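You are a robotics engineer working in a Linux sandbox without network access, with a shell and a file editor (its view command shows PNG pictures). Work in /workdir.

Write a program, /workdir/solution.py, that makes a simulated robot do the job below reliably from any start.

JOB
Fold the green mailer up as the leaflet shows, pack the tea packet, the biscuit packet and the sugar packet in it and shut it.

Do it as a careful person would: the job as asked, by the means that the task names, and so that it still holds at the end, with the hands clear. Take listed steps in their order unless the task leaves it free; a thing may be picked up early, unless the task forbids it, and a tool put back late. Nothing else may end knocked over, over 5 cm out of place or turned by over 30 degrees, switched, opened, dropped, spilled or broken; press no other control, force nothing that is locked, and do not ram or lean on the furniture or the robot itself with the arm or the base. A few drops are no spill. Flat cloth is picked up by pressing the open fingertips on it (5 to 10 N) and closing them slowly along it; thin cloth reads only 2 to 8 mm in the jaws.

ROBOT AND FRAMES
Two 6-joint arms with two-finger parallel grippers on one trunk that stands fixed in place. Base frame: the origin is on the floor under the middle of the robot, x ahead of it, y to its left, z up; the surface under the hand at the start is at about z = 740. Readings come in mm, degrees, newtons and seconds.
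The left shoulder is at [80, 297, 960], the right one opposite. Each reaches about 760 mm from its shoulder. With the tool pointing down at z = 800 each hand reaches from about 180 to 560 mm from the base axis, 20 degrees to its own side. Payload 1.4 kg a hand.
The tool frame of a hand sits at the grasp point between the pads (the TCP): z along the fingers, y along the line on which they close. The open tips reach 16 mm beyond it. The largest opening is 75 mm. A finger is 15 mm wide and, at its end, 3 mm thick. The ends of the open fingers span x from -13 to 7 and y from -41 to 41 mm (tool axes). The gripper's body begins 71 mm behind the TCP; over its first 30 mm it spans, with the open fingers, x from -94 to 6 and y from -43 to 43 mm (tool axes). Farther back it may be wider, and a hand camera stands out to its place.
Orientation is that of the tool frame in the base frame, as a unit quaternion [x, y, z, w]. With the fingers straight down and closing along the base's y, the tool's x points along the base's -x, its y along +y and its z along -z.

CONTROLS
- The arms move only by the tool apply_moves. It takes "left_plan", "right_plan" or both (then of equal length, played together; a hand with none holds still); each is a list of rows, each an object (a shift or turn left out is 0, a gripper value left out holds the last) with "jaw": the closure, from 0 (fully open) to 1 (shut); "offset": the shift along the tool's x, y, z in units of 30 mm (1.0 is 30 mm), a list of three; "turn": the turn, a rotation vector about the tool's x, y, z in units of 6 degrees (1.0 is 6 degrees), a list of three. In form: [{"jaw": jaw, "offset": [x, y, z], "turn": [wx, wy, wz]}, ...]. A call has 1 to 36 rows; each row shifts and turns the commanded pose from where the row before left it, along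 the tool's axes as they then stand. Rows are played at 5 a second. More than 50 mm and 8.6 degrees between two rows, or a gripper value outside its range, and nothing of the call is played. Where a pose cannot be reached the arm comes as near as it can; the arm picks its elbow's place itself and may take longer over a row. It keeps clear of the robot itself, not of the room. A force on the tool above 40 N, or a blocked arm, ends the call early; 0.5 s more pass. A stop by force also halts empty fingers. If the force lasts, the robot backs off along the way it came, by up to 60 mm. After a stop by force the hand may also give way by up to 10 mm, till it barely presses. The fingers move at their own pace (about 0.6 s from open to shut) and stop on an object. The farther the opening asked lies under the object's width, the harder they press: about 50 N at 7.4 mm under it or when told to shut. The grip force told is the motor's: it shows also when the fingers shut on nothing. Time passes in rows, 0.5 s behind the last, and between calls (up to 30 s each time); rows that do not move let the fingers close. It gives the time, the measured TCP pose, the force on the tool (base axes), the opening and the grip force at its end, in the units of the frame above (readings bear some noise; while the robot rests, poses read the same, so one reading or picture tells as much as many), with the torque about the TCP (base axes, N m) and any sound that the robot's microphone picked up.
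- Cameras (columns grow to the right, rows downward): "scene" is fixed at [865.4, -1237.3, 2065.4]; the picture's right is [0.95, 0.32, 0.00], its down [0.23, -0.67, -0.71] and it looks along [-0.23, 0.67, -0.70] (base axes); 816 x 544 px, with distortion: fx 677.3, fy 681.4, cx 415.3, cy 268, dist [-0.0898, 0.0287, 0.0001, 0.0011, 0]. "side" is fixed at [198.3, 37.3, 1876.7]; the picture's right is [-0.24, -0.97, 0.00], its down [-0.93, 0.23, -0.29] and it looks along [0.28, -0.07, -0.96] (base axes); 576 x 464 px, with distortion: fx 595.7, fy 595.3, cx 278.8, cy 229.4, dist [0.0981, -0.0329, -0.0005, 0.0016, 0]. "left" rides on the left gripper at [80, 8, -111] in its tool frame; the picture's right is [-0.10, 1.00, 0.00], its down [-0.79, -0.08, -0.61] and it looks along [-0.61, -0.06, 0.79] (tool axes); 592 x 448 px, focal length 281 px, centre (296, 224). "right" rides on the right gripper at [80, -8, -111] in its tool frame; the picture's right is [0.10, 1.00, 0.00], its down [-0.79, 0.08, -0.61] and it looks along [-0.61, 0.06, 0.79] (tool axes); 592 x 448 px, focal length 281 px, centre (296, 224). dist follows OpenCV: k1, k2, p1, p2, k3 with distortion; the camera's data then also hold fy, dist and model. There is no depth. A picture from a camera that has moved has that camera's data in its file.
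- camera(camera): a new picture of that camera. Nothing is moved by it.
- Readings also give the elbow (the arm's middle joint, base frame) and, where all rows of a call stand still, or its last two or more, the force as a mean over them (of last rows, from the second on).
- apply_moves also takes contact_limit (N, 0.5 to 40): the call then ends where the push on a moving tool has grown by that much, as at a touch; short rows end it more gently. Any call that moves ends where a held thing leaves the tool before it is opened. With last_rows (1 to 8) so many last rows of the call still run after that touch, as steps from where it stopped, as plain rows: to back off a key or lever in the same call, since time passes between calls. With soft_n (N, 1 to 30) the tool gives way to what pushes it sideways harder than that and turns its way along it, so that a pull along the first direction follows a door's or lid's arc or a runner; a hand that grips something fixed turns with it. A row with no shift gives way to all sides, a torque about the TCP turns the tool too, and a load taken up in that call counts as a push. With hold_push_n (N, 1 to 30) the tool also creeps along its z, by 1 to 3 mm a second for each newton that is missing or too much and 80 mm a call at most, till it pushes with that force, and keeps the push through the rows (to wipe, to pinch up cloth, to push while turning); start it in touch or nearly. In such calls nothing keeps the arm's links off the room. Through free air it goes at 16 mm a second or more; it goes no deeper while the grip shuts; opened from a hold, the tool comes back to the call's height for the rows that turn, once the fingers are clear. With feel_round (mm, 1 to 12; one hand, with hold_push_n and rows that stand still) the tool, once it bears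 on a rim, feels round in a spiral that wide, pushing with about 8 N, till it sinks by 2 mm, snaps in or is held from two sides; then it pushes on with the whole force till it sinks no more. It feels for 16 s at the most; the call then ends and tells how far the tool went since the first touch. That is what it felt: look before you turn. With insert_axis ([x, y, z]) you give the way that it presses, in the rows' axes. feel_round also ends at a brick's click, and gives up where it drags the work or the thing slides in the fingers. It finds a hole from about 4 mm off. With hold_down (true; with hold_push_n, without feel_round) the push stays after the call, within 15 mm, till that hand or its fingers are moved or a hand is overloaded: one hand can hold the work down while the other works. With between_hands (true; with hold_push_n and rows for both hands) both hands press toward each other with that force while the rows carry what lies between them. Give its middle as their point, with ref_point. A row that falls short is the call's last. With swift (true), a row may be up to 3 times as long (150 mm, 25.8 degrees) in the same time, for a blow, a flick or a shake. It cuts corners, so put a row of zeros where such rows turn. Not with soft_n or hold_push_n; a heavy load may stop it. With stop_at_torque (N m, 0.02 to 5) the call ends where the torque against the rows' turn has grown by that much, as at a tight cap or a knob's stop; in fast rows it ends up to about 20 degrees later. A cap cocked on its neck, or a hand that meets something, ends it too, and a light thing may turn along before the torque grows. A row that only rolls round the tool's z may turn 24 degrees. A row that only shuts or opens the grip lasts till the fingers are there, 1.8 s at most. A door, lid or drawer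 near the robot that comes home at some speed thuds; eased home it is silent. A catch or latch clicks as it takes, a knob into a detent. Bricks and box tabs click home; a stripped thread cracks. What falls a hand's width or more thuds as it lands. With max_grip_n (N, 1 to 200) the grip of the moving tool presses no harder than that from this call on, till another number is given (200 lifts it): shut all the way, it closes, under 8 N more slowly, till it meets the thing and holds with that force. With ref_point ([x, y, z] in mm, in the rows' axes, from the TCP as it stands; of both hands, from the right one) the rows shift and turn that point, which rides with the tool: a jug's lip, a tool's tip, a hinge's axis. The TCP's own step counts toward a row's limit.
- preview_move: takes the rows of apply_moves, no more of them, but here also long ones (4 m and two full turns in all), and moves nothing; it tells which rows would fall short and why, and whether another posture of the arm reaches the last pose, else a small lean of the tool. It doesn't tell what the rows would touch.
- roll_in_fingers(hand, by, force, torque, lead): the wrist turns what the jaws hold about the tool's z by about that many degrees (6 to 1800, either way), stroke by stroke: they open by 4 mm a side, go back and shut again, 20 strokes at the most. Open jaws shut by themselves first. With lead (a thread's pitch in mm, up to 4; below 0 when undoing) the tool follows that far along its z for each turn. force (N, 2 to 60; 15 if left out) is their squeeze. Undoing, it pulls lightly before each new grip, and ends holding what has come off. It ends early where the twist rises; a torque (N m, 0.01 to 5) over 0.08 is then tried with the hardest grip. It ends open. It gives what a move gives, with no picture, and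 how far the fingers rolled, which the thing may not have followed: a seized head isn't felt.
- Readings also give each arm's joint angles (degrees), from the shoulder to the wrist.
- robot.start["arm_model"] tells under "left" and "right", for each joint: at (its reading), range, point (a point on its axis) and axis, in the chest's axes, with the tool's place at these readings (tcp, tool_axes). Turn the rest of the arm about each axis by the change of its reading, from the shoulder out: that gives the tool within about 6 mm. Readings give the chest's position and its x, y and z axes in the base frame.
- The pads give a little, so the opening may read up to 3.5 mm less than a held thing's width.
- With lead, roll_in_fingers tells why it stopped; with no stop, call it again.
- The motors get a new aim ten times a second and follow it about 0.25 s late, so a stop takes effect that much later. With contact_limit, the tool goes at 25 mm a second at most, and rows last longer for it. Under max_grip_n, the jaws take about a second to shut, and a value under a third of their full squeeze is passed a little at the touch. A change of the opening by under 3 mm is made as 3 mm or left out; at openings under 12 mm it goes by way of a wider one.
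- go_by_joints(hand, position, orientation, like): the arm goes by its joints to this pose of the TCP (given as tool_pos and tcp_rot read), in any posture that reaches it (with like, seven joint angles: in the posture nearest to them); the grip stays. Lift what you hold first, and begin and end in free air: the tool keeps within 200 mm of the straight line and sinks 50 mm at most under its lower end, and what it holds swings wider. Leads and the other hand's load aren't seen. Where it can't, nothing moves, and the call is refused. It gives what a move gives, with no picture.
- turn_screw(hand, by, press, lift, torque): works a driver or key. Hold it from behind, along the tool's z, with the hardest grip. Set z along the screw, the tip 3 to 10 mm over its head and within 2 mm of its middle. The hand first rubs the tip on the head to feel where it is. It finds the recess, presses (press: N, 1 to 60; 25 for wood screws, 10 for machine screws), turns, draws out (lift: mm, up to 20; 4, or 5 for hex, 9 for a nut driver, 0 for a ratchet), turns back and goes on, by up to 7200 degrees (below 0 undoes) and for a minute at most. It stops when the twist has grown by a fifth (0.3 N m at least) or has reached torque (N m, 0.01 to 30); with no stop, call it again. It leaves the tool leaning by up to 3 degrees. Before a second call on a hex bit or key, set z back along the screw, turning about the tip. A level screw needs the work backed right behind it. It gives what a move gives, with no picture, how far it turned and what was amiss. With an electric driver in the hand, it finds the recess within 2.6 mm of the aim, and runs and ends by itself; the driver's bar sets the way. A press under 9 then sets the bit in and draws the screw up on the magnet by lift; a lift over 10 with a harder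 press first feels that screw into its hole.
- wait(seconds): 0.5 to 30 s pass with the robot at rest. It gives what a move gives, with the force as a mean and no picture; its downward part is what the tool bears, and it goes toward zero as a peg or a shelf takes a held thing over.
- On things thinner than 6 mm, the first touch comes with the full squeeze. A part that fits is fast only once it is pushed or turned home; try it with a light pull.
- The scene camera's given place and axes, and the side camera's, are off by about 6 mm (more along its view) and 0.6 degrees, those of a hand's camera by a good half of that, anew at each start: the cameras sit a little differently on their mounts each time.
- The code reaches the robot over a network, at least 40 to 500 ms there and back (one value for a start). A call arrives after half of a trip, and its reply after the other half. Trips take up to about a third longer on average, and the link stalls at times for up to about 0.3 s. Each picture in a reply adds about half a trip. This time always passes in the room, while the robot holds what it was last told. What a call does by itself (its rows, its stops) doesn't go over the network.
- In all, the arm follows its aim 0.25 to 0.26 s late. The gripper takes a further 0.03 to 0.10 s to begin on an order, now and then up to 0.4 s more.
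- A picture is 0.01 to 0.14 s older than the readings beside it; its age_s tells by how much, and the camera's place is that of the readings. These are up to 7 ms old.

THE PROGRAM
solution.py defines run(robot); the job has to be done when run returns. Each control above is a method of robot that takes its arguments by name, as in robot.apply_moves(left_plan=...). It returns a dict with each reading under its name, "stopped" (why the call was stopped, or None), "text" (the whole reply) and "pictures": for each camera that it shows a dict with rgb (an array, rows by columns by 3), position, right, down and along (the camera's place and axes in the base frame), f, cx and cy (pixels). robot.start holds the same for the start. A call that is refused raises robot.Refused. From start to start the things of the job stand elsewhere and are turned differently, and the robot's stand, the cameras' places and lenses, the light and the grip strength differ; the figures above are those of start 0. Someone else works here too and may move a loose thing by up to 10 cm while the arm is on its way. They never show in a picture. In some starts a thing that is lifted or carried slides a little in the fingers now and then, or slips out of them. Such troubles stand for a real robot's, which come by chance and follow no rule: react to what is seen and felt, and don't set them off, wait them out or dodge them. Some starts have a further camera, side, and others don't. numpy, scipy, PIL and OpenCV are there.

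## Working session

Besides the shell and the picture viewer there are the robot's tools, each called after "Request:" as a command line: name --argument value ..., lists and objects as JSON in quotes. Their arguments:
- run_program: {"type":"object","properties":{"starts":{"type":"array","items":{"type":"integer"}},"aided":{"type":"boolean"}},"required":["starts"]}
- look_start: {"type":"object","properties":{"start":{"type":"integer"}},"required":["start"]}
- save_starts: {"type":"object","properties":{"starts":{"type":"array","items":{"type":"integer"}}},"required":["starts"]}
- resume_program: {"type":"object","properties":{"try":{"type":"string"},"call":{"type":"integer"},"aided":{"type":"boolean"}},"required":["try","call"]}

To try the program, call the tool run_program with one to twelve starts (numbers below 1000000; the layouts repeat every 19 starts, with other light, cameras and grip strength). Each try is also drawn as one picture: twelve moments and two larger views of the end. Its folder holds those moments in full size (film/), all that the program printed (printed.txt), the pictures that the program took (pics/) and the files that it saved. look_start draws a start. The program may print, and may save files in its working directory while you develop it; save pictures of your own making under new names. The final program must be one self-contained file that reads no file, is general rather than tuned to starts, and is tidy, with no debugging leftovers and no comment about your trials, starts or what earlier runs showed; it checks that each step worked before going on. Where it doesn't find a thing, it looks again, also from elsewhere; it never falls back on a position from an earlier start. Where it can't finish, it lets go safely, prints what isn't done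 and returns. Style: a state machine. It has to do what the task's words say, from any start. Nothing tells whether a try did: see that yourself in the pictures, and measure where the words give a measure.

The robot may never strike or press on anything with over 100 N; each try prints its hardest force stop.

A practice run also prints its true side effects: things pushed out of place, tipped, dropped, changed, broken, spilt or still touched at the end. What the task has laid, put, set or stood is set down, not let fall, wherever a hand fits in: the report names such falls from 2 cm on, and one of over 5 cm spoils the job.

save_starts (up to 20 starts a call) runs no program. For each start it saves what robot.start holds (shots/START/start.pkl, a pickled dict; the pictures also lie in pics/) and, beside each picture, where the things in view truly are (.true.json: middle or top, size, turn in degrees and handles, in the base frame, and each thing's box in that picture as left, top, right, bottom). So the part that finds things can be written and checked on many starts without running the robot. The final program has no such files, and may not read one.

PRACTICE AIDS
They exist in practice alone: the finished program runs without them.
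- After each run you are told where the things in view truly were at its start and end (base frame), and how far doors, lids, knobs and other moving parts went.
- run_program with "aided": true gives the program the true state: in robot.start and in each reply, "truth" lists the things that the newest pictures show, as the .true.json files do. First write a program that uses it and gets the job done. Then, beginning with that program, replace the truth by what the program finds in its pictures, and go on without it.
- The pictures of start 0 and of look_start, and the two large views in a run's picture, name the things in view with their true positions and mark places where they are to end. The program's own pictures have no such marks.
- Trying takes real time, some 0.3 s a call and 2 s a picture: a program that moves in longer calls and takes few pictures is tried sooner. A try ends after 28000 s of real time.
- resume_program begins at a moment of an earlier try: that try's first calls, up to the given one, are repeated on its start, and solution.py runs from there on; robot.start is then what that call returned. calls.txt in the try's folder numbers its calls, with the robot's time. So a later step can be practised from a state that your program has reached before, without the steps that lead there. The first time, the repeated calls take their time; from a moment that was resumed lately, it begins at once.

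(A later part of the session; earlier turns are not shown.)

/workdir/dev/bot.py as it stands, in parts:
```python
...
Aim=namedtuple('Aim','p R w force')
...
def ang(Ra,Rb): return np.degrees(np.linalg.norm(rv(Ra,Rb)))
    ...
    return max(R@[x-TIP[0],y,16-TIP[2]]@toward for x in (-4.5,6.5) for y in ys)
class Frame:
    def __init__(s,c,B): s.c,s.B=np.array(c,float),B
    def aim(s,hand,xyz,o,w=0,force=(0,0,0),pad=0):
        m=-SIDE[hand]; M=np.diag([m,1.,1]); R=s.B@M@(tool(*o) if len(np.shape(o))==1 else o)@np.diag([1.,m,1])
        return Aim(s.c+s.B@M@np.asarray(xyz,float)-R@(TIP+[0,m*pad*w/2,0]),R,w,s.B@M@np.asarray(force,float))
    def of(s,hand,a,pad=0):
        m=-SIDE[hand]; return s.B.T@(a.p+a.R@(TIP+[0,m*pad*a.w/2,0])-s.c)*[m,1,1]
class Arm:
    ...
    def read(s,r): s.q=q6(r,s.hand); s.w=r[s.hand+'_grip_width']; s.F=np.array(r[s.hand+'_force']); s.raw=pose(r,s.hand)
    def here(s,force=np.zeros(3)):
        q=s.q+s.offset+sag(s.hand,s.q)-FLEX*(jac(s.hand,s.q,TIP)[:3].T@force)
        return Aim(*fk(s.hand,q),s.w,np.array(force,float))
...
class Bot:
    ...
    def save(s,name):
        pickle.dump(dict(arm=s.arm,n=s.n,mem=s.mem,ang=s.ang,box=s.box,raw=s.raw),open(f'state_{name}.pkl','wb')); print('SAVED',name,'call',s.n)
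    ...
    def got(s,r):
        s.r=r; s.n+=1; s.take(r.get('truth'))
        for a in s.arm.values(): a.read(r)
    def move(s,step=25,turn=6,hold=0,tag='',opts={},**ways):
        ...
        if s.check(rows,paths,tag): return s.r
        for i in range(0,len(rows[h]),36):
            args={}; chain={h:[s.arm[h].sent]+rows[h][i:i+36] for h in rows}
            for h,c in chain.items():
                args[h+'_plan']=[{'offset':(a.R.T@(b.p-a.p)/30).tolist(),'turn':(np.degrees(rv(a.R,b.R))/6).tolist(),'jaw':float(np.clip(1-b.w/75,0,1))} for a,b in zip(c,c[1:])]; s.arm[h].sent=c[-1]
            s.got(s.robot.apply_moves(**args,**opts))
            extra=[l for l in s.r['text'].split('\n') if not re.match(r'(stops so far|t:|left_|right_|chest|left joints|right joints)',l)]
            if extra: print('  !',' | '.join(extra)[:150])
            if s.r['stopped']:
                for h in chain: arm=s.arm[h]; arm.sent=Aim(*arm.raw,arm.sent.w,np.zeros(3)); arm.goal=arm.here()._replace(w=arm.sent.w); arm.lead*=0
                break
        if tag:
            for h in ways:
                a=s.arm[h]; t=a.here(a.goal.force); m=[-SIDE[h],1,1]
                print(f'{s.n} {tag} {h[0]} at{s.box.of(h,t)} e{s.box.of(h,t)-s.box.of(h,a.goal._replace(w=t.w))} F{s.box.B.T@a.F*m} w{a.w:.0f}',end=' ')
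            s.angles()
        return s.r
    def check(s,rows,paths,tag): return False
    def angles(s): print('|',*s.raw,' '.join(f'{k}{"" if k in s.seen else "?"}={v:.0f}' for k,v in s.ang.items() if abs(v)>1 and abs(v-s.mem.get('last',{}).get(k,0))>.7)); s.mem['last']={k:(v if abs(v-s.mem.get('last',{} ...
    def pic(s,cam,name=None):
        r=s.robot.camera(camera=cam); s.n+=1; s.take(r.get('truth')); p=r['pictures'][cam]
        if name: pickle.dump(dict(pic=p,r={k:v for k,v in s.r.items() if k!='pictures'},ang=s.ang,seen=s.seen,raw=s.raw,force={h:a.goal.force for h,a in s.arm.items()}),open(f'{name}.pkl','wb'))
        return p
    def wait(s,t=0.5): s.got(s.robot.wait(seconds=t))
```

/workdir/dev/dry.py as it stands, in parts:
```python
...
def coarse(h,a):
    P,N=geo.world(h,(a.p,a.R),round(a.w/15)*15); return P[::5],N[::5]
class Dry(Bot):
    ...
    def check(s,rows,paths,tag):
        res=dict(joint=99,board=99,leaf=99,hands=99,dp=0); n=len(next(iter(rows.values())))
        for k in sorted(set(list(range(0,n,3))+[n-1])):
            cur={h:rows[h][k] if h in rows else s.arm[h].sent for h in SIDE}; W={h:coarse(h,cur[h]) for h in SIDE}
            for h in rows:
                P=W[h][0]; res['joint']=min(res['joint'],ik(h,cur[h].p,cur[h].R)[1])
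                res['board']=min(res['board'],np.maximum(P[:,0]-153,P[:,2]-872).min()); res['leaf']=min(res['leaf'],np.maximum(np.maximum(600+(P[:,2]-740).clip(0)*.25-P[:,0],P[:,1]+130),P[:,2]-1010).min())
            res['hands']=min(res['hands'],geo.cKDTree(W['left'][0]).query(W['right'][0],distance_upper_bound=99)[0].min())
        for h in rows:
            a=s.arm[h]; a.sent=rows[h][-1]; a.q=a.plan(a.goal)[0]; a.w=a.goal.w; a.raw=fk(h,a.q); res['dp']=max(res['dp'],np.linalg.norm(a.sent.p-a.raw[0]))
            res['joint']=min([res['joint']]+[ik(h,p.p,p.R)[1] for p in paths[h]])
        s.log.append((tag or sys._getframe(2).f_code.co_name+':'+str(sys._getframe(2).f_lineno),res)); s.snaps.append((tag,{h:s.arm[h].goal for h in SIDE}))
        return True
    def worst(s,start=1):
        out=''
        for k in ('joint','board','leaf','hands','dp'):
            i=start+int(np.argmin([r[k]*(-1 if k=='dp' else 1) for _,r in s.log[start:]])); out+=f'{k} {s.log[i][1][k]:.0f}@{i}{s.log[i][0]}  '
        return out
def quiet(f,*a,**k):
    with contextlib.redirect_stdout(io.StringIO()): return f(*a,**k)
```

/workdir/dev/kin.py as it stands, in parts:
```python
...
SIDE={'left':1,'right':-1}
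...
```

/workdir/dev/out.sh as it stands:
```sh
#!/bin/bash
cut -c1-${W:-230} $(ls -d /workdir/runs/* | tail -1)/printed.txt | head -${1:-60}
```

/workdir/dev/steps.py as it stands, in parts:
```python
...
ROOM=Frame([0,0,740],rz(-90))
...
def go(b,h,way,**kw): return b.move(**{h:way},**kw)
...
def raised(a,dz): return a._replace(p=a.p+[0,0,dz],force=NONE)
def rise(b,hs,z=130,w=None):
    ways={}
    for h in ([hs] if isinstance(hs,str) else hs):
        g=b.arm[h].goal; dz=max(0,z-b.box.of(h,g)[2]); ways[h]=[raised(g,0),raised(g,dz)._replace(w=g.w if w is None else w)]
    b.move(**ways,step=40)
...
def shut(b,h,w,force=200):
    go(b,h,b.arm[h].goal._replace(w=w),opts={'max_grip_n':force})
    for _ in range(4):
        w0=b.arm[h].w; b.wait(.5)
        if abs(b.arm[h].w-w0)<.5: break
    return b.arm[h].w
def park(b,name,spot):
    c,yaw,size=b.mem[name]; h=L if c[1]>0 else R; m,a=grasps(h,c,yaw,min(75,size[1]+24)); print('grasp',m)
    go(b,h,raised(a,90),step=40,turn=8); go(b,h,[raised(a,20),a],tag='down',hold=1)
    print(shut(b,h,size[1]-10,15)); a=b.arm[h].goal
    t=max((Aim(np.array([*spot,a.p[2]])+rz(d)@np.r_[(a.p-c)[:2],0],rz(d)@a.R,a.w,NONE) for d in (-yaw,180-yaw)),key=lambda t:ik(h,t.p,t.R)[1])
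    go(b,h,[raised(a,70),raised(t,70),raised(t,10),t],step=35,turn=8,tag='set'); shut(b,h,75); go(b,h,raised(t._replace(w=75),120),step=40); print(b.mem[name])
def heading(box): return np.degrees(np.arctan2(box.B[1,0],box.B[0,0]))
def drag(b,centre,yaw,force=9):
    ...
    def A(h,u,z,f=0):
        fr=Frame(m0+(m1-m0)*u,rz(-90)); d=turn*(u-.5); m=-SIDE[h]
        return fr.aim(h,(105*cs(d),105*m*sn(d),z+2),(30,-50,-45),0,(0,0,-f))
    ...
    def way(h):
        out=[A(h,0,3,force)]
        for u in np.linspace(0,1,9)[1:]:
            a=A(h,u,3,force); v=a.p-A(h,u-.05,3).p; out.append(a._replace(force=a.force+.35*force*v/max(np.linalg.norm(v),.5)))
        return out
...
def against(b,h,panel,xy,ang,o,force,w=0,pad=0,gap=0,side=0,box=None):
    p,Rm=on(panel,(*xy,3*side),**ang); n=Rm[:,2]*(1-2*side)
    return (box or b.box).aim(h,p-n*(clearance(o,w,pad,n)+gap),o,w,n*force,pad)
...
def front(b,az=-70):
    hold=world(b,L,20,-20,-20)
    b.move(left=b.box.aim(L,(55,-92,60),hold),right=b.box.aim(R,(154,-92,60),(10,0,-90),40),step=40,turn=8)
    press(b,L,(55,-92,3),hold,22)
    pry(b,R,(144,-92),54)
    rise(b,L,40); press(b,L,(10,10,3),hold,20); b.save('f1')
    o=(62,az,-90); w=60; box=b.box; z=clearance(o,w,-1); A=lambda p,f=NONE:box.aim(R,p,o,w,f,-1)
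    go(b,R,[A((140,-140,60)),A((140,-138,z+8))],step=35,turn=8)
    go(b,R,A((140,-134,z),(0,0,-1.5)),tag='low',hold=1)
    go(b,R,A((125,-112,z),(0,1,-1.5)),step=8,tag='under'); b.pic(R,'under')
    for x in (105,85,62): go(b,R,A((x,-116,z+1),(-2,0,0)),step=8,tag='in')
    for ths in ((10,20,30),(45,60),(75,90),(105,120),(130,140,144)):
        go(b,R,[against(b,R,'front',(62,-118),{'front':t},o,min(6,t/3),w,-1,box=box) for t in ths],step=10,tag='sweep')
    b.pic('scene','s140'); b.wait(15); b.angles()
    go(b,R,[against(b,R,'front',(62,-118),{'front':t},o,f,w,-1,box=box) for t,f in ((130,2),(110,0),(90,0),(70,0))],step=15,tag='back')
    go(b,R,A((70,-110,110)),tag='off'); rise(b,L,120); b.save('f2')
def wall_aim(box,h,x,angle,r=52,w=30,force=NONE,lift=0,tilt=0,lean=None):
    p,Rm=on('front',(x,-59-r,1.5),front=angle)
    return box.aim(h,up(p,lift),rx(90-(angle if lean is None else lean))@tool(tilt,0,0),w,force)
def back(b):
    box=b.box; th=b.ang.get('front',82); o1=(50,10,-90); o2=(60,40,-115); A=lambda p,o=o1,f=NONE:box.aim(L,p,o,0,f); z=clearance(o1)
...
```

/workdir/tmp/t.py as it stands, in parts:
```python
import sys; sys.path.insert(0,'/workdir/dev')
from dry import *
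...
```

```bash
cd /workdir; dev/out.sh 60
```

```text
{'tea': (array([303., 476., 748.]), 45.0, [92.0, 54.0, 17.0]), 'biscuit': (array([433., 354., 748.]), -27.0, [88.0, 48.0, 16.0]), 'sugar': (array([ 297., -202.,  748.]), -116.0, [72.0, 38.0, 16.0])} ([408.0, 50.0, 741.0], -90.0, 0
grasp 15.0
2 down r at[ 249.1 -110.6    0.7] e[-2.9  0.4 -2.3] F[-0.7  0.4  0.8] w63 | [408.0, 50.0, 741.0] -90.0 0 
37.5
  ! stopped in row 7 (right hand): the held thing left the tool; the commanded pose is now the measured one
6 set r at[326.9 -73.6  72.7] e[0. 0. 0.] F[ 0.9 -0.6 -0.5] w29 | [408.0, 50.0, 741.0] -90.0 0 
(array([ 294., -218.,  748.]), -123.0, [72.0, 38.0, 16.0])
grasp 15.0
11 down l at[304.6  29.1   2.9] e[ 0.6  4.1 -0.1] F[-0.1 -1.   1.6] w72 | [408.0, 50.0, 741.0] -90.0 0 
47.8
15 set l at[394.3  72.9   3.4] e[4.3 0.9 0.4] F[ 0.8 -0.1  3.7] w48 | [408.0, 50.0, 741.0] -90.0 0 
(array([479., 438., 748.]), 0.0, [88.0, 48.0, 16.0])
SAVED a call 19
22 drag l at[89.5 65.2  7.3] e[-6.2  9.8  2.3] F[-1.   4.3  1.3] w0 22 drag r at[107.7  14.6   2.3] e[-4.  -8.  -2.7] F[-0.5 -6.   5.3] w0 | [419.0, 38.0, 741.0] -63.0 0 
| [419.0, 37.0, 742.0] -62.0 0 
26 drag l at[86.8 97.1  8.1] e[-3.  13.   3.1] F[0.2 4.7 4.1] w0 26 drag r at[ 94.6 -12.9   2.2] e[-6.  -8.3 -2.8] F[-2.4 -4.7  5.8] w0 | [420.0, 34.0, 741.0] -61.0 0 
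| [420.0, 33.0, 741.0] -61.0 0 
30 drag l at[84.8 97.9  7.8] e[-5.3 11.3  2.8] F[-2.1  4.8  4.6] w0 30 drag r at[ 92.1 -15.4   1.7] e[-5.8 -8.3 -3.3] F[-1.7 -6.2  7.1] w0 | [421.0, 32.0, 741.0] -60.0 0 
| [422.0, 32.0, 742.0] -59.0 0 
SAVED b call 32
36 press l at[ 55.1 -92.2   4. ] e[ 0.1 -0.2 -2.1] F[-0.5 -1.3 25.6] w0 | [422.0, 32.0, 742.0] -59.0 0 
42 pry r at[113.3 -90.4  31.1] e[ 22.6  -0.7 -22.4] F[8.7 1.6 1. ] w41 | [420.0, 34.0, 742.0] -60.0 0 fearR=33
43 off r at[134.8 -91.1  75.1] e[ 5.5 -2.1 -2.4] F[-0.1 -0.1 -2. ] w40 43 off l at[ 52.2 -93.1   3.8] e[ 1.5 -0.9 -2.3] F[ 0.5 -0.2 26.6] w0 | [420.0, 34.0, 742.0] -60.0 0 fearR=13
47 press l at[ 9.4 12.2  3.4] e[-0.6  2.2 -2.7] F[-2.  -0.3 21.8] w0 | [420.0, 33.0, 741.0] -60.0 0 
SAVED f1 call 47
49 low r at[ 137.7 -116.2   29.2] e[2.5 4.5 0.4] F[ 1.8 -0.6  5.3] w61 | [420.0, 33.0, 741.0] -60.0 0 
50 under r at[124.6 -95.   28.1] e[ 4.4  3.7 -0.6] F[ 0.4 -1.5  2.1] w61 | [420.0, 33.0, 741.0] -60.0 0 fearR=17
52 in r at[ 100.8 -105.7   26.1] e[ 0.6 -3.  -3.7] F[3.7 0.  2.6] w61 | [420.0, 33.0, 741.0] -60.0 0 fearR=18 front=3
53 in r at[  87.4 -107.2   25.7] e[ 6.4 -3.9 -4. ] F[ 7.3 -3.4  4.5] w61 | [420.0, 34.0, 741.0] -60.0 0 fearR=16 front=6
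54 in r at[  84.2 -105.8   26.1] e[22.2 -1.2 -3.7] F[12.1 -8.   9.4] w61 | [421.0, 37.0, 741.0] -61.0 0 front=7
55 sweep r at[ 84.4 -95.3  48.9] e[22.5  4.5 -6.5] F[ 5.4 -6.  -4.9] w62 | [421.0, 37.0, 741.0] -61.0 0 front=28
56 sweep r at[ 82.  -75.   69.3] e[20.5  5.  -8.1] F[ 3.5 -4.9 -5.7] w62 | [421.0, 37.0, 741.0] -61.0 0 fearR=17 front=59
57 sweep r at[ 75.9 -42.6  85.5] e[14.8  9.1 -1.5] F[ 1.1 -5.   0.6] w61 | [421.0, 37.0, 741.0] -61.0 0 fearR=15 front=98
  ! stopped in row 6 (left hand): the force on the tool passed its limit at 40 N (the readings are from after the stop); the commanded pose is now the mea
58 sweep r at[ 66.  -63.3  55.3] e[0. 0. 0.] F[-0.4  1.2 -2.6] w61 | [432.0, 43.0, 742.0] -56.0 0 front=61
59 sweep r at[ 61.  -65.2  56.2] e[12.5 -5.5 -9.9] F[-0.3 -2.2  0.9] w61 | [452.0, 60.0, 742.0] -42.0 0 front=57
| [452.0, 61.0, 742.0] -42.0 0 
62 back r at[  32.  -124.1   91. ] e[4.1 1.8 8.9] F[ 0.7  2.2 -2.9] w61 | [452.0, 61.0, 741.0] -42.0 0 front=50
63 off r at[  30.5 -153.   145. ] e[3.5 1.4 8.5] F[ 0.2  2.5 -1.9] w61 | [452.0, 61.0, 741.0] -42.0 0 
SAVED f2 call 64
67 at r at[ 48.1 -89.4  51.6] e[ 8.1  3.3 10.4] F[ 0.1 -2.6  1.2] w31 67 at l at[110.2 197.2  45.8] e[-59.8   7.2  39.6] F[ 1.2 -0.9  1.6] w0 | [452.0, 61.0, 741.0] -42.0 0 
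70 tip r at[  49.2 -110.1   36. ] e[ 5.1 -0.9  4.9] F[-0.6  1.3  2.6] w2 | [452.0, 70.0, 744.0] -41.0 1 front=33
72 in l at[  0.5 178.2  78.9] e[-57.2   8.1  68.7] F[ 2.4 -2.5  1.2] w0 | [452.0, 69.0, 743.0] -41.0 1 
73 untip r at[  49.2 -100.5   43.9] e[ 5.9 -0.9  5.9] F[ 0.8  0.  -1.6] w2 | [452.0, 66.0, 742.0] -42.0 0 front=44
76 free r at[  47.9 -133.1   95.8] e[ 4.6  0.7 10.4] F[-0.   2.3 -1.3] w30 | [452.0, 66.0, 742.0] -42.0 0 
79 press r at[29.8 10.3  2. ] e[-0.2 -4.7 -4.6] F[ 0.2 -0.2 12. ] w0 | [452.0, 66.0, 741.0] -42.0 0 
SAVED b1 call 79
80 sweep l at[ 18.6 151.5 117.5] e[-45.4  -6.2  62.6] F[ 1.  -2.8 -1.1] w0 | [452.0, 66.0, 741.0] -42.0 0 
81 sweep l at[ 28.9 108.3 160.2] e[-35.1  -8.7  67.5] F[ 0.9 -2.8  1.3] w0 | [452.0, 66.0, 741.0] -42.0 0 
82 sweep l at[ 32.6  59.1 162.1] e[-31.4  -4.2  56.9] F[-1.2  3.2 -1.3] w0 | [452.0, 66.0, 741.0] -42.0 0 
83 ease l at[ 21.6 148.9 136.1] e[-42.4   7.1  62.5] F[-2.7  3.8 -2.1] w0 | [452.0, 66.0, 741.0] -42.0 0 
87 press r at[152.3  15.7  -1.7] e[ 6.6 -5.  -6.9] F[ 1.1 -1.5  9.8] w0 | [452.0, 66.0, 742.0] -42.0 0 topR=1
SAVED b2 call 87
88 sweep l at[ 31.4  56.2 161.4] e[-32.6  -6.7  56.2] F[-2.   3.7 -1.8] w0 | [452.0, 66.0, 742.0] -42.0 0 
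89 sweep l at[ 30.1   7.3 140.5] e[-33.9  -4.8  51.4] F[-2.   3.3 -2.2] w0 | [452.0, 66.0, 742.0] -42.0 0 
90 sweep l at[ 22.1 -18.3 108.9] e[-41.9  -0.9  49.6] F[0.8 0.3 2. ] w0 | [452.0, 66.0, 742.0] -42.0 0 
| [452.0, 66.0, 742.0] -42.0 0 
93 ease l at[ 31.8 106.6 160.4] e[-32.2   4.   61.9] F[ 1.8 -3.7  0.4] w0 | [452.0, 66.0, 742.0] -42.0 0 
94 off l at[163.5 136.8 175.1] e[-26.5   6.8  45.1] F[ 0.2 -3.4  1.1] w0 | [452.0, 66.0, 742.0] -42.0 0 
SAVED b3 call 96
```

View /workdir/runs/028_start12/film.png

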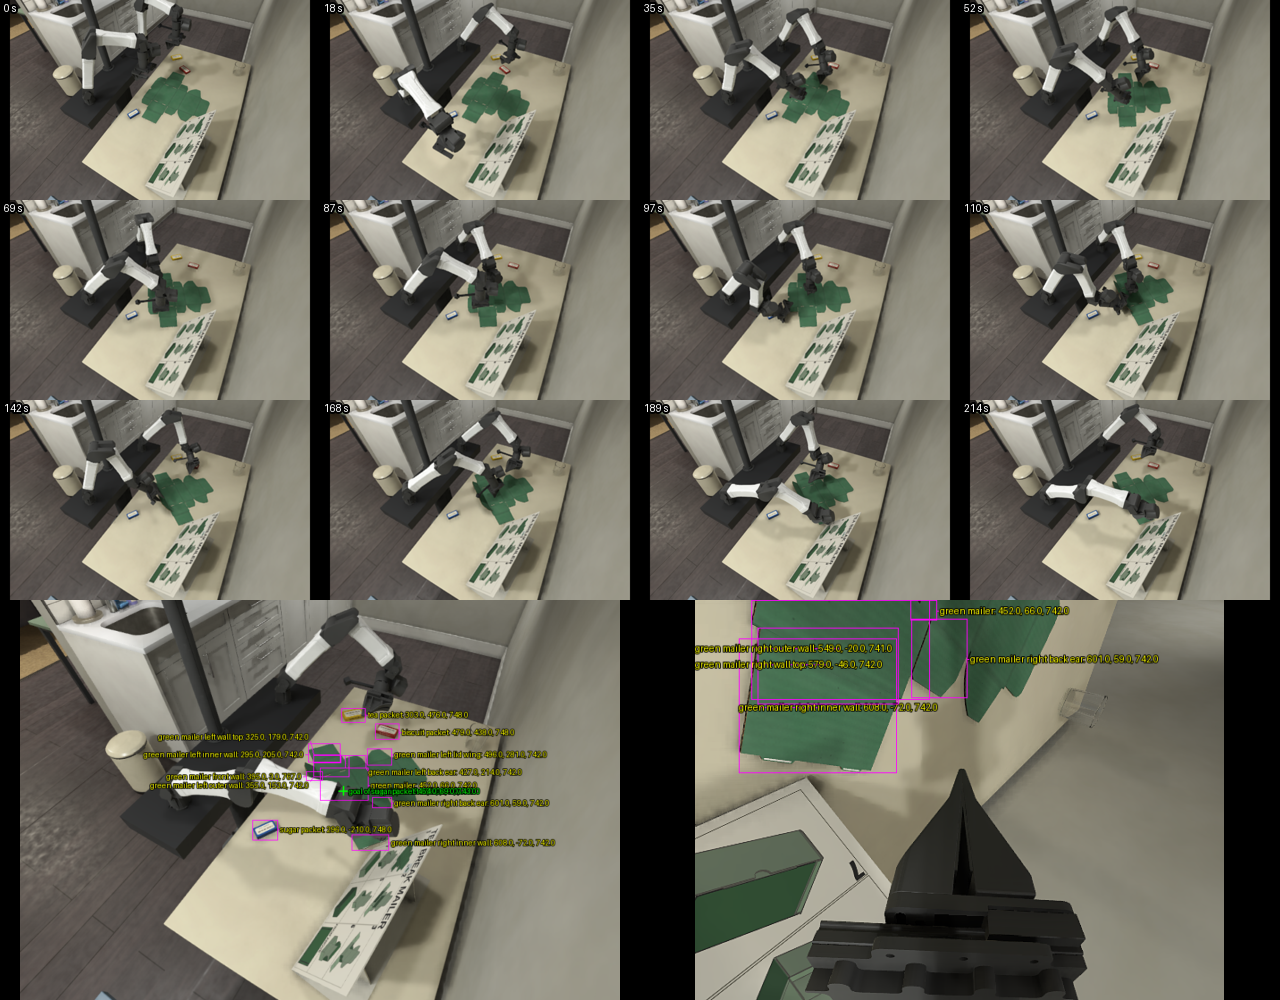

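```bash
cd /workdir; cat > solution.py <<'EOF'
import sys; sys.path.insert(0,'/workdir/dev')
from steps import *
def run(robot):
    b=Bot(robot)
    o=(10,0,-90)
    for h in H:
        go(b,h,ROOM.aim(h,(200,400,150),o),step=40,turn=8,tag='a',hold=1)
        arm=b.arm[h]; s=arm.sent; print('sent',s.p,'raw',arm.raw[0],ang(s.R,arm.raw[1]))
        p,Rm=arm.raw; p=p+[0,0,10]
        r=robot.go_by_joints(hand=h,position=p.tolist(),orientation=Rot.from_matrix(Rm).as_quat().tolist()); t0=b.r['t']; b.got(r); print(r['t']-t0,r['text'][:200].replace('\n','|'),'raw',arm.raw[0],'asked',p,ang(Rm,arm.raw[1]))
        arm.sent=Aim(p,Rm,arm.sent.w,NONE); arm.goal=arm.here(); arm.lead*=0
        go(b,h,ROOM.aim(h,(250,350,100),o),step=40,turn=8,tag='b',hold=1)
        go(b,h,ROOM.aim(h,(200,400,150),o),step=40,turn=8,tag='a',hold=1)
        go(b,h,ROOM.aim(h,(200,480,150),o),step=40,turn=8,tag='c',hold=1)
        go(b,h,ROOM.aim(h,(200,400,150),o),step=40,turn=8,tag='a',hold=1)
    print(robot.preview_move(left_plan=[{'offset':[0,0,0]}])['text'])
    print(robot.preview_move(left_plan=[{'offset':[0,0,-30]}])['text'])
    print(robot.preview_move(left_plan=[{'offset':[0,30,0]}])['text'])
    r=robot.apply_moves(left_plan=[{'offset':[0,0,-1.5]}]*8); print(r['text'])
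EOF
```

```text
(no output)
```

Request:
run_program --starts '[12]' --aided true

```text
start 12: the program ran to its end; ended at 22 s after 16 calls; force stops 0; side effects: none; picture: runs/029_start12/film.png
truly, at the start (base frame, mm): green mailer middle [408.0, 50.0, 741.0], turned -90.0 degrees; tea packet middle [303.0, 476.0, 748.0], turned 45.0 degrees; green mailer inside top [412.0, 50.0, 743.0], turned -90.0 degrees; biscuit packet middle [433.0, 354.0, 748.0], turned -27.0 degrees; sugar packet middle [297.0, -202.0, 748.0], turned -116.0 degrees; green mailer right front ear middle [314.0, -67.0, 741.0], turned to -0.0 degrees (shut 90.0, open 0.0); green mailer front wall middle [313.0, 49.0, 741.0], turned to -0.0 degrees (shut 90.0, open 0.0); green mailer right outer wall middle [408.0, -80.0, 741.0], turned to -0.0 degrees (shut 90.0, open 0.0); green mailer left inner wall middle [407.0, 259.0, 741.0], turned to 0.0 degrees (shut 90.0, open 0.0); green mailer right wall top middle [408.0, -120.0, 741.0], turned to 0.0 degrees (shut 90.0, open 0.0); green mailer left wall top middle [407.0, 220.0, 741.0], turned to 0.0 degrees (shut 90.0, open 0.0); green mailer left front ear middle [313.0, 166.0, 741.0], turned to -0.0 degrees (shut 90.0, open 0.0); green mailer right inner wall middle [408.0, -159.0, 741.0], turned to 0.0 degrees (shut 90.0, open 0.0); green mailer left outer wall middle [407.0, 180.0, 741.0], turned to -0.0 degrees (shut 90.0, open 0.0); green mailer right back ear middle [502.0, -66.0, 741.0], turned to 0.0 degrees (shut 90.0, open 0.0); green mailer back wall middle [503.0, 50.0, 741.0], turned to -0.0 degrees (shut 90.0, open 0.0)
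truly, at the end (base frame, mm): green mailer middle [408.0, 50.0, 741.0], turned -90.0 degrees; tea packet middle [303.0, 476.0, 748.0], turned 45.0 degrees; green mailer inside top [412.0, 50.0, 743.0], turned -90.0 degrees; biscuit packet middle [433.0, 354.0, 748.0], turned -27.0 degrees; sugar packet middle [297.0, -202.0, 748.0], turned -116.0 degrees; green mailer right inner wall middle [408.0, -159.0, 741.0], turned to 0.0 degrees (shut 90.0, open 0.0); green mailer right wall top middle [408.0, -120.0, 741.0], turned to 0.0 degrees (shut 90.0, open 0.0); green mailer right outer wall middle [408.0, -80.0, 741.0], turned to -0.0 degrees (shut 90.0, open 0.0); green mailer right front ear middle [314.0, -67.0, 741.0], turned to -0.0 degrees (shut 90.0, open 0.0); green mailer right back ear middle [502.0, -66.0, 741.0], turned to 0.0 degrees (shut 90.0, open 0.0); green mailer left wall top middle [407.0, 220.0, 741.0], turned to 0.0 degrees (shut 90.0, open 0.0); green mailer left outer wall middle [407.0, 180.0, 741.0], turned to -0.0 degrees (shut 90.0, open 0.0); green mailer left inner wall middle [407.0, 259.0, 741.0], turned to 0.0 degrees (shut 90.0, open 0.0); green mailer right lid wing middle [597.0, -59.0, 741.0], turned to 0.0 degrees (shut 90.0, open 0.0); green mailer left front ear middle [313.0, 166.0, 741.0], turned to -0.0 degrees (shut 90.0, open 0.0); green mailer left back ear middle [502.0, 166.0, 741.0], turned to 0.0 degrees (shut 90.0, open 0.0)
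truly, parts that move: green mailer right front ear turns from 90 (shut) to 0 (open) degrees: -0 at the start, -0 to -0 on the way, -0 at the end; green mailer front wall turns from 90 (shut) to 0 (open) degrees: -0 at the start, -0 to -0 on the way, -0 at the end; green mailer right outer wall turns from 90 (shut) to 0 (open) degrees: -0 at the start, -0 to -0 on the way, -0 at the end; green mailer left inner wall turns from 90 (shut) to 0 (open) degrees: 0 at the start, 0 to 0 on the way, 0 at the end; green mailer right wall top turns from 90 (shut) to 0 (open) degrees: 0 at the start, 0 to 0 on the way, 0 at the end; green mailer left wall top turns from 90 (shut) to 0 (open) degrees: 0 at the start, 0 to 0 on the way, 0 at the end; green mailer left front ear turns from 90 (shut) to 0 (open) degrees: -0 at the start, -0 to -0 on the way, -0 at the end; green mailer right inner wall turns from 90 (shut) to 0 (open) degrees: 0 at the start, 0 to 0 on the way, 0 at the end
 -56.7 100. ] e[-0.9  1.3  0. ] F[-0.4  3.6 -0.2] w0 | [408.0, 50.0, 741.0] -90.0 0 
4 a l at[152.3  -8.9 150.8] e[ 2.3 -0.9  0.8] F[ 1.3 -4.  -1. ] w0 | [408.0, 50.0, 741.0] -90.0 0 
5 c l at[150.9  71.1 152.3] e[ 0.9 -0.9  2.3] F[ 0.  -5.7 -1.2] w0 | [408.0, 50.0, 741.0] -90.0 0 
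6 a l at[150.4  -2.1 145.9] e[ 0.4  5.9 -4.1] F[0.1 4.3 0.8] w0 | [408.0, 50.0, 741.0] -90.0 0 
7 a r at[252.4  -8.6 149. ] e[ 2.4 -0.6 -1. ] F[ 0.7 -2.9 -1.3] w0 | [408.0, 50.0, 741.0] -90.0 0 
sent [ 400.5 -199.   906. ] raw [ 400.5 -201.3  907. ] 1.5622344294483295
0.7999999999999989 t: 13.2|left_tool_pos: [403.6, 202.5, 901.0]|left_tcp_rot: [-0.008, 0.995, -0.1, 0.002]|left_force: [4.0, -0.1, 0.8]|left_torque: [-0.01, -0.02, -0.06]|left_grip_width: 0.0|left_grasp_force: 43.8|left raw [ 399.4 -201.9  910.4] asked [ 400.5 -201.3  917. ] 0.47248666964667796
9 b r at[299.3 -57.1  98.7] e[-0.7  0.9 -1.3] F[-1.5  2.8 -0.6] w0 | [408.0, 50.0, 741.0] -90.0 0 
10 a r at[249.4  -7.9 151.8] e[-0.6  0.1  1.8] F[ 0.8 -2.9  0.5] w0 | [408.0, 50.0, 741.0] -90.0 0 
11 c r at[250.   72.2 153.1] e[0.  0.2 3.1] F[ 0.7 -5.2 -1.5] w0 | [408.0, 50.0, 741.0] -90.0 0 
12 a r at[251.1  -2.6 146.3] e[ 1.1  5.4 -3.7] F[ 0.   3.  -0.3] w0 | [408.0, 50.0, 741.0] -90.0 0 
every row is in reach
left hand would fall short: row 1 (row 1: joint 4 at its end (1 is at the shoulder); short by 786.0 mm and 0.0 degrees; no clear posture reaches the last pose from here)
left hand would fall short: row 1 (row 1: joint 4 at its end (1 is at the shoulder); short by 472.0 mm and 0.0 degrees; no clear posture reaches the last pose from here)
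t: 21.8
left_tool_pos: [403.1, 218.4, 1012.7]
left_tcp_rot: [-0.015, 0.995, -0.1, 0.01]
left_force: [0.1, -0.8, -1.0]
left_torque: [-0.02, -0.05, 0.03]
left_grip_width: 0.0
left_grasp_force: 43.7
left_joint angles: [7.0, 26.1, 0.0, 65.5, 85.6, 78.8, 9.0]
left_elbow: [194.9, 283.2, 1196.8]
left hand out of reach, approached as far as the arm can: row 3 (row 3: joint 4 at its end (1 is at the shoulder); short by 19.0 mm and 0.0 degrees)
right_tool_pos: [405.5, -199.9, 904.4]
right_tcp_rot: [0.008, 0.995, 0.103, 0.014]
right_force: [3.7, -0.1, -0.3]
right_torque: [0.06, -0.02, 0.05]
right_grip_width: 0.0
right_grasp_force: 44.3
right_joint angles: [9.6, 26.8, 0.0, 89.2, 60.3, 78.7, 10.9]
right_elbow: [197.2, -277.0, 1196.1]
left joints allow a turn about the tool's z of: [130.0, -110.0]
chest position: [0.0, -0.0, 960.2]
chest axes: [[1.0, 0.0, 0.0], [0.0, 1.0, 0.0], [0.0, 0.0, 1.0]]
```

```bash
cd /workdir; python3 - <<'EOF'
import re
s=open('dev/bot.py').read()
old=s[s.index("            if s.r['stopped']:\n"):s.index("        if tag:\n")]
new='''            lost=[h for h in SIDE if h+' hand out of reach' in s.r['text']]
            if s.r['stopped'] or lost:
                for h in (SIDE if s.r['stopped'] else lost): s.resync(h)
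                raise Halt(s.r['stopped'] or 'out of reach')
'''
s=s.replace(old,new)
s=s.replace("    def check(s,rows","""    def resync(s,h):
        arm=s.arm[h]; p,R=arm.raw; p=p+[0,0,6]
        try: s.got(s.robot.go_by_joints(hand=h,position=p.tolist(),orientation=Rot.from_matrix(R).as_quat().tolist()))
        except s.robot.Refused as e: print('refused',e); p,R=arm.raw
        arm.sent=Aim(p,R,arm.sent.w,np.zeros(3)); arm.goal=arm.here()._replace(w=arm.sent.w); arm.lead*=0
    def check(s,rows""",1)
s=s.replace("class Frame:","class Halt(Exception): pass\nclass Frame:",1)
open('dev/bot.py','w').write(s)
s=open('dev/steps.py').read()
s=s.replace("a.force+.35*force*v","a.force+.85*force*v")
old=s[s.index("    go(b,R,A((125,-112,z)"):s.index("def wall_aim")]
new='''    go(b,R,A((125,-112,z),(0,1,-1.5)),step=8,tag='under')
    go(b,R,A((92,-116,z+1),(-3,0,0)),step=8,tag='in')
    S=lambda t,f,x,w:against(b,R,'front',(x,-118),{'front':t},o,f,w,-1,box=box)
    go(b,R,[S(t,min(6,t/3),90,w) for t in (10,20,30,45,60,75,85)],step=10,tag='sweep')
    go(b,R,[S(t,0,90,w) for t in (70,50,30)]+[S(20,0,62,0)],step=15,tag='ease')
    go(b,R,[S(t,np.clip((t-35)/8,0,6),62,0) for t in (40,60,75,90,105,120)],step=12,tag='sweep')
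    go(b,R,[S(t,6,62,0) for t in (130,140,144)],step=10,tag='sweep')
    b.pic('scene','s140'); b.wait(15); b.angles()
    go(b,R,[S(t,f,62,0) for t,f in ((130,2),(110,0),(90,0),(70,0))],step=15,tag='back')
    go(b,R,A((70,-110,110))._replace(w=0),tag='off'); rise(b,L,120); b.save('f2')
'''
s=s.replace(old,new)
s=s.replace("raised(a,70),raised(t,70),raised(t,10),t]","raised(a,25),raised(t,25),raised(t,10),t]")
s=s.replace("print(shut(b,h,size[1]-10,15))","print(shut(b,h,size[1]-10,25))")
open('dev/steps.py','w').write(s)
s=open('dev/dry.py').read()
s=s.replace("        for h in rows:\n            a=s.arm[h]; a.sent","""        for k in range(0,max(map(len,paths.values())),2):
            cur={h:paths[h][min(k,len(paths[h])-1)] if h in paths else s.arm[h].goal for h in SIDE}; W={h:coarse(h,cur[h]) for h in SIDE}
            res['hands']=min(res['hands'],geo.cKDTree(W['left'][0]).query(W['right'][0],distance_upper_bound=99)[0].min())
        for h in rows:\n            a=s.arm[h]; a.sent""")
open('dev/dry.py','w').write(s)
EOF
cat > solution.py <<'EOF'
import sys; sys.path.insert(0,'/workdir/dev')
from steps import *
def run(robot):
    b=Bot(robot)
    for n,spot in (('sugar',(400,-400)),('biscuit',(480,440))):
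        for _ in range(4):
            try: park(b,n,spot); break
            except Halt as e: rise(b,H,120,75); b.pic('scene')
    rise(b,H,140)
    for _ in range(3):
        if np.linalg.norm(b.box.c[:2]-[425,25])<10 and abs(heading(b.box)+54)<4: break
        drag(b,(425,25),-54,force=5)
    rise(b,H,100)
    b.save('b')
    front(b)
    back(b)
    b.pic('scene','b')
EOF
cd dev; python3 -c "
from dry import *
from steps import *
b=Dry(425,25,-54); quiet(front,b); print(b.worst()); n=len(b.log); b.ang['front']=82; quiet(back,b); print(b.worst(n))
"
```

```text
joint 16@20ease  board 38@3press  leaf 79@5go:9  hands 31@19sweep  dp 95@14press  
joint 1@49off  board 69@26back:103  leaf 16@43go:9  hands 34@39sweep  dp 91@36press  
```

Request:
run_program --starts '[12]' --aided true

```text
start 12: the program crashed; ended at 137 s after 61 calls; force stops 0; side effects: none; picture: runs/030_start12/film.png
truly, at the start (base frame, mm): green mailer middle [408.0, 50.0, 741.0], turned -90.0 degrees; tea packet middle [303.0, 476.0, 748.0], turned 45.0 degrees; green mailer inside top [412.0, 50.0, 743.0], turned -90.0 degrees; biscuit packet middle [433.0, 354.0, 748.0], turned -27.0 degrees; sugar packet middle [297.0, -202.0, 748.0], turned -116.0 degrees; green mailer right front ear middle [314.0, -67.0, 741.0], turned to -0.0 degrees (shut 90.0, open 0.0); green mailer front wall middle [313.0, 49.0, 741.0], turned to -0.0 degrees (shut 90.0, open 0.0); green mailer right outer wall middle [408.0, -80.0, 741.0], turned to -0.0 degrees (shut 90.0, open 0.0); green mailer left inner wall middle [407.0, 259.0, 741.0], turned to 0.0 degrees (shut 90.0, open 0.0); green mailer right wall top middle [408.0, -120.0, 741.0], turned to 0.0 degrees (shut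 90.0, open 0.0); green mailer left wall top middle [407.0, 220.0, 741.0], turned to 0.0 degrees (shut 90.0, open 0.0); green mailer left front ear middle [313.0, 166.0, 741.0], turned to -0.0 degrees (shut 90.0, open 0.0); green mailer right inner wall middle [408.0, -159.0, 741.0], turned to 0.0 degrees (shut 90.0, open 0.0); green mailer left outer wall middle [407.0, 180.0, 741.0], turned to -0.0 degrees (shut 90.0, open 0.0); green mailer right back ear middle [502.0, -66.0, 741.0], turned to 0.0 degrees (shut 90.0, open 0.0); green mailer back wall middle [503.0, 50.0, 741.0], turned to -0.0 degrees (shut 90.0, open 0.0)
truly, at the end (base frame, mm): green mailer middle [371.0, 49.0, 742.0], turned -43.0 degrees; tea packet middle [303.0, 476.0, 748.0], turned 45.0 degrees; green mailer inside top [374.0, 52.0, 743.0], turned -43.0 degrees; biscuit packet middle [479.0, 441.0, 748.0], turned 1.0 degrees; sugar packet middle [402.0, -398.0, 748.0], turned 180.0 degrees; green mailer left lid wing middle [420.0, 262.0, 742.0], turned to 1.3 degrees (shut 90.0, open 0.0); green mailer right front ear middle [397.0, -93.0, 764.0], turned to 9.4 degrees (shut 90.0, open 0.0); green mailer front wall middle [310.0, -16.0, 761.0], turned to 33.1 degrees (shut 90.0, open 0.0); green mailer left back ear middle [350.0, 197.0, 742.0], turned to 1.3 degrees (shut 90.0, open 0.0); green mailer lid middle [500.0, 188.0, 742.0], turned to -0.0 degrees (shut 90.0, open 0.0); green mailer tuck flap middle [562.0, 254.0, 742.0], turned to 0.6 degrees (shut 90.0, open 0.0); green mailer right outer wall middle [466.0, -40.0, 742.0], turned to -0.0 degrees (shut 90.0, open 0.0); green mailer left front ear middle [226.0, 64.0, 761.0], turned to 0.7 degrees (shut 90.0, open 0.0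); green mailer back wall middle [436.0, 119.0, 742.0], turned to 0.0 degrees (shut 90.0, open 0.0); green mailer right wall top middle [495.0, -67.0, 742.0], turned to 0.6 degrees (shut 90.0, open 0.0); green mailer left outer wall middle [276.0, 138.0, 742.0], turned to 0.1 degrees (shut 90.0, open 0.0)
truly, parts that move: green mailer right front ear turns from 90 (shut) to 0 (open) degrees: -0 at the start, -0 to 35.3 on the way, 9.4 at the end; green mailer front wall turns from 90 (shut) to 0 (open) degrees: -0 at the start, -0 to 85.8 on the way, 33.1 at the end; green mailer right outer wall turns from 90 (shut) to 0 (open) degrees: -0 at the start, -0.1 to -0 on the way, -0 at the end; green mailer left inner wall turns from 90 (shut) to 0 (open) degrees: 0 at the start, 0 to 0 on the way, -0 at the end; green mailer right wall top turns from 90 (shut) to 0 (open) degrees: 0 at the start, 0 to 0.6 on the way, 0.6 at the end; green mailer left wall top turns from 90 (shut) to 0 (open) degrees: 0 at the start, 0 to 0.1 on the way, 0.1 at the end; green mailer left front ear turns from 90 (shut) to 0 (open) degrees: -0 at the start, -0 to 0.7 on the way, 0.7 at the end; green mailer right inner wall turns from 90 (shut) to 0 (open) degrees: 0 at the start, 0 to 0 on the way, 0 at the end
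6.0, 27.0, 742.0] -60.0 0 fearR=16
46 press l at[ 7.9 10.9  4.5] e[-2.1  0.9 -1.6] F[ 0.6  1.5 22.9] w0 | [416.0, 27.0, 741.0] -60.0 0 
SAVED f1 call 46
48 low r at[ 137.1 -120.2   25.6] e[ 2.   0.5 -3.2] F[ 1.4 -1.7  3.2] w61 | [416.0, 27.0, 741.0] -60.0 0 
49 under r at[123.5 -96.8  25.7] e[ 3.4  1.9 -3.1] F[ 0.5 -1.1  2.6] w61 | [416.0, 27.0, 741.0] -60.0 0 
50 in r at[  90.8 -105.7   25.7] e[ 3.6 -2.9 -4. ] F[ 4.5 -1.   0.7] w61 | [416.0, 27.0, 741.0] -60.0 0 fearR=21 front=6
51 sweep r at[ 93.  -50.3  84.3] e[ 7.9  4.5 -2.1] F[ 1.4 -5.8 -0.2] w61 | [416.0, 27.0, 741.0] -60.0 0 fearR=20 front=86
52 ease r at[  75.  -115.2   24.7] e[13.   0.6  6.6] F[ 9.3 -5.   5.6] w3 | [416.0, 27.0, 741.0] -60.0 0 fearR=9 front=28
53 sweep r at[  75.  -107.8   32.5] e[ 11.4 -22.8 -22.1] F[  5.6 -18.5   9.3] w2 | [439.0, 61.0, 741.0] -48.0 0 fearR=2 front=35
54 sweep r at[  76.2 -109.3   27.6] e[ 11.  -20.6 -12.1] F[  4.  -22.4  14.4] w2 | [446.0, 76.0, 741.0] -42.0 0 front=30
| [447.0, 77.0, 741.0] -41.0 0 
57 back r at[  76.4 -110.2   32.5] e[ 13.2  -4.  -22.7] F[-0.3  6.4 -4.2] w3 | [415.0, 48.0, 741.0] -50.0 0 fearR=6 front=34
58 off r at[ 75.7 -98.5  77.6] e[ 13.  -26.7 -58.9] F[ -0.1   7.9 -19. ] w3 | [386.0, 15.0, 757.0] -54.0 13 fearR=5 front=32 outerL=4 back=13 bearL=2
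SAVED f2 call 59
IK! right -4 [ 48.4  32.8 172.8 -91.8  97.8 -41.4]
IK! right -12 [  50.2   40.2  173.1 -100.2   99.4  -48.5]
IK! right -21 [  51.9   48.   173.  -108.5  100.8  -55.6]
IK! right -28 [  53.3   55.8  172.5 -116.5  101.8  -62.9]
IK! right -36 [  54.4   63.3  171.6 -123.7  102.6  -70.2]
IK! right -42 [  55.3   70.4  170.4 -130.1  103.   -77.7]
IK! right -48 [  55.8   76.8  168.9 -135.5  103.   -85.3]
  ! right hand out of reach, approached as far as the arm can: row 24 (row 24: the arm would meet the robot's body; short by 19.0 mm and 6.0 degrees)
Traceback (most recent call last):
  File "solution.py", line 16, in run
    back(b)
    ~~~~^^^
  File "/workdir/dev/steps.py", line 103, in back
    b.move(right=wall_aim(box,R,40,th,r=110),left=A((175,190,60)),step=40,turn=8)
    ~~~~~~^^^^^^^^^^^^^^^^^^^^^^^^^^^^^^^^^^^^^^^^^^^^^^^^^^^^^^^^^^^^^^^^^^^^^^^
  File "/workdir/dev/bot.py", line 107, in move
    raise Halt(s.r['stopped'] or 'out of reach')
bot.Halt: out of reach
```

```bash
cd /workdir; W=170 dev/out.sh 32
```

```text
grasp 15.0
2 down r at[ 249.5 -111.3    0.3] e[-2.5 -0.3 -2.7] F[-0.9  0.8  0.4] w63 | [408.0, 50.0, 741.0] -90.0 0 
37.3
5 set r at[453.9  -8.8   2.3] e[ 3.9 -0.8 -0.7] F[ 0.3 -1.3  0.6] w37 | [408.0, 50.0, 741.0] -90.0 0 
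(array([ 402., -398.,  748.]), 180.0, [72.0, 38.0, 16.0])
grasp 15.0
10 down l at[305.5  27.9   2. ] e[ 1.5  2.9 -1. ] F[-1.3  1.7  2. ] w72 | [408.0, 50.0, 741.0] -90.0 0 
47.5
14 set l at[393.5  73.8   3. ] e[ 3.5  1.8 -0. ] F[-0.4 -0.4  3.4] w48 | [408.0, 50.0, 741.0] -90.0 0 
(array([479., 441., 748.]), 1.0, [88.0, 48.0, 16.0])
21 drag l at[94.8 69.8  7.8] e[-5.2  2.5  2.8] F[-0.4  4.2  3.6] w0 21 drag r at[116.3  54.1   2.4] e[ 7.1  5.1 -2.6] F[-1.4 -4.3  2.5] w0 | [402.0, 30.0, 742.0] -67.0 0 
| [401.0, 31.0, 742.0] -67.0 0 
25 drag l at[88.  93.9  8.1] e[-5.6  3.9  3.1] F[-2.1  3.4  4.4] w0 25 drag r at[109.   18.4   3. ] e[ 7.2  5.4 -2. ] F[-1.  -4.3  2.5] w0 | [410.0, 28.0, 741.0] -62.0 0 
| [410.0, 28.0, 741.0] -62.0 0 
29 drag l at[86.7 99.6  7.9] e[-4.   5.4  2.9] F[-2.3  3.3  2.5] w0 29 drag r at[102.2   1.9   3.1] e[ 5.8  3.  -1.9] F[-2.4 -3.4  1.5] w0 | [416.0, 27.0, 741.0] -59.0 0 
| [416.0, 27.0, 742.0] -60.0 0 
SAVED b call 31
35 press l at[ 56.7 -91.1   3.9] e[ 1.7  0.9 -2.2] F[ 0.2  0.5 26.1] w0 | [416.0, 27.0, 742.0] -60.0 0 
41 pry r at[110.9 -93.4  33.1] e[ 22.1  -1.4 -20.2] F[8.1 0.3 2.9] w41 | [416.0, 27.0, 742.0] -60.0 0 fearR=35
42 off r at[135.7 -93.7  74.6] e[ 8.1 -1.7 -2.8] F[-1.  -0.2 -1.6] w40 42 off l at[ 56.2 -91.5   4.3] e[ 1.2  0.5 -1.8] F[ 0.7 -1.  26. ] w0 | [416.0, 27.0, 742.0] -60.0 
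46 press l at[ 7.9 10.9  4.5] e[-2.1  0.9 -1.6] F[ 0.6  1.5 22.9] w0 | [416.0, 27.0, 741.0] -60.0 0 
SAVED f1 call 46
48 low r at[ 137.1 -120.2   25.6] e[ 2.   0.5 -3.2] F[ 1.4 -1.7  3.2] w61 | [416.0, 27.0, 741.0] -60.0 0 
49 under r at[123.5 -96.8  25.7] e[ 3.4  1.9 -3.1] F[ 0.5 -1.1  2.6] w61 | [416.0, 27.0, 741.0] -60.0 0 
50 in r at[  90.8 -105.7   25.7] e[ 3.6 -2.9 -4. ] F[ 4.5 -1.   0.7] w61 | [416.0, 27.0, 741.0] -60.0 0 fearR=21 front=6
51 sweep r at[ 93.  -50.3  84.3] e[ 7.9  4.5 -2.1] F[ 1.4 -5.8 -0.2] w61 | [416.0, 27.0, 741.0] -60.0 0 fearR=20 front=86
52 ease r at[  75.  -115.2   24.7] e[13.   0.6  6.6] F[ 9.3 -5.   5.6] w3 | [416.0, 27.0, 741.0] -60.0 0 fearR=9 front=28
53 sweep r at[  75.  -107.8   32.5] e[ 11.4 -22.8 -22.1] F[  5.6 -18.5   9.3] w2 | [439.0, 61.0, 741.0] -48.0 0 fearR=2 front=35
54 sweep r at[  76.2 -109.3   27.6] e[ 11.  -20.6 -12.1] F[  4.  -22.4  14.4] w2 | [446.0, 76.0, 741.0] -42.0 0 front=30
| [447.0, 77.0, 741.0] -41.0 0 
57 back r at[  76.4 -110.2   32.5] e[ 13.2  -4.  -22.7] F[-0.3  6.4 -4.2] w3 | [415.0, 48.0, 741.0] -50.0 0 fearR=6 front=34
58 off r at[ 75.7 -98.5  77.6] e[ 13.  -26.7 -58.9] F[ -0.1   7.9 -19. ] w3 | [386.0, 15.0, 757.0] -54.0 13 fearR=5 front=32 outerL=4 back=13 bearL=2
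```

```bash
cd /workdir; python3 - <<'EOF'
s=open('dev/steps.py').read()
s=s.replace("a.force+.85*force*v","a.force+.6*force*v")
s=s.replace("""    o=(62,az,-90); w=60;""","""def front2(b,az=-70):
    o=(62,az,-90); w=60;""")
s=s.replace("""[S(t,0,90,w) for t in (70,50,30)]+[S(20,0,62,0)],step=15,tag='ease')""","""[S(t,0,90,w) for t in (70,50,30)]+[A((90,-140,22))],step=15,tag='ease')
    go(b,R,box.aim(R,(62,-140,22),o,0),hold=3)""")
s=s.replace("for t in (40,60,75,90,105,120)]","for t in (25,40,60,75,90,105,120)]")
s=s.replace("go(b,R,A((70,-110,110))._replace(w=0),tag='off')","go(b,R,box.aim(R,(70,-110,110),o,0),tag='off')")
open('dev/steps.py','w').write(s)
EOF
cat > solution.py <<'EOF'
import sys; sys.path.insert(0,'/workdir/dev')
from steps import *
def run(robot):
    b=Bot(robot,('030','f1'))
    front2(b)
    back(b)
    b.pic('scene','b')
EOF
```

```text
(no output)
```

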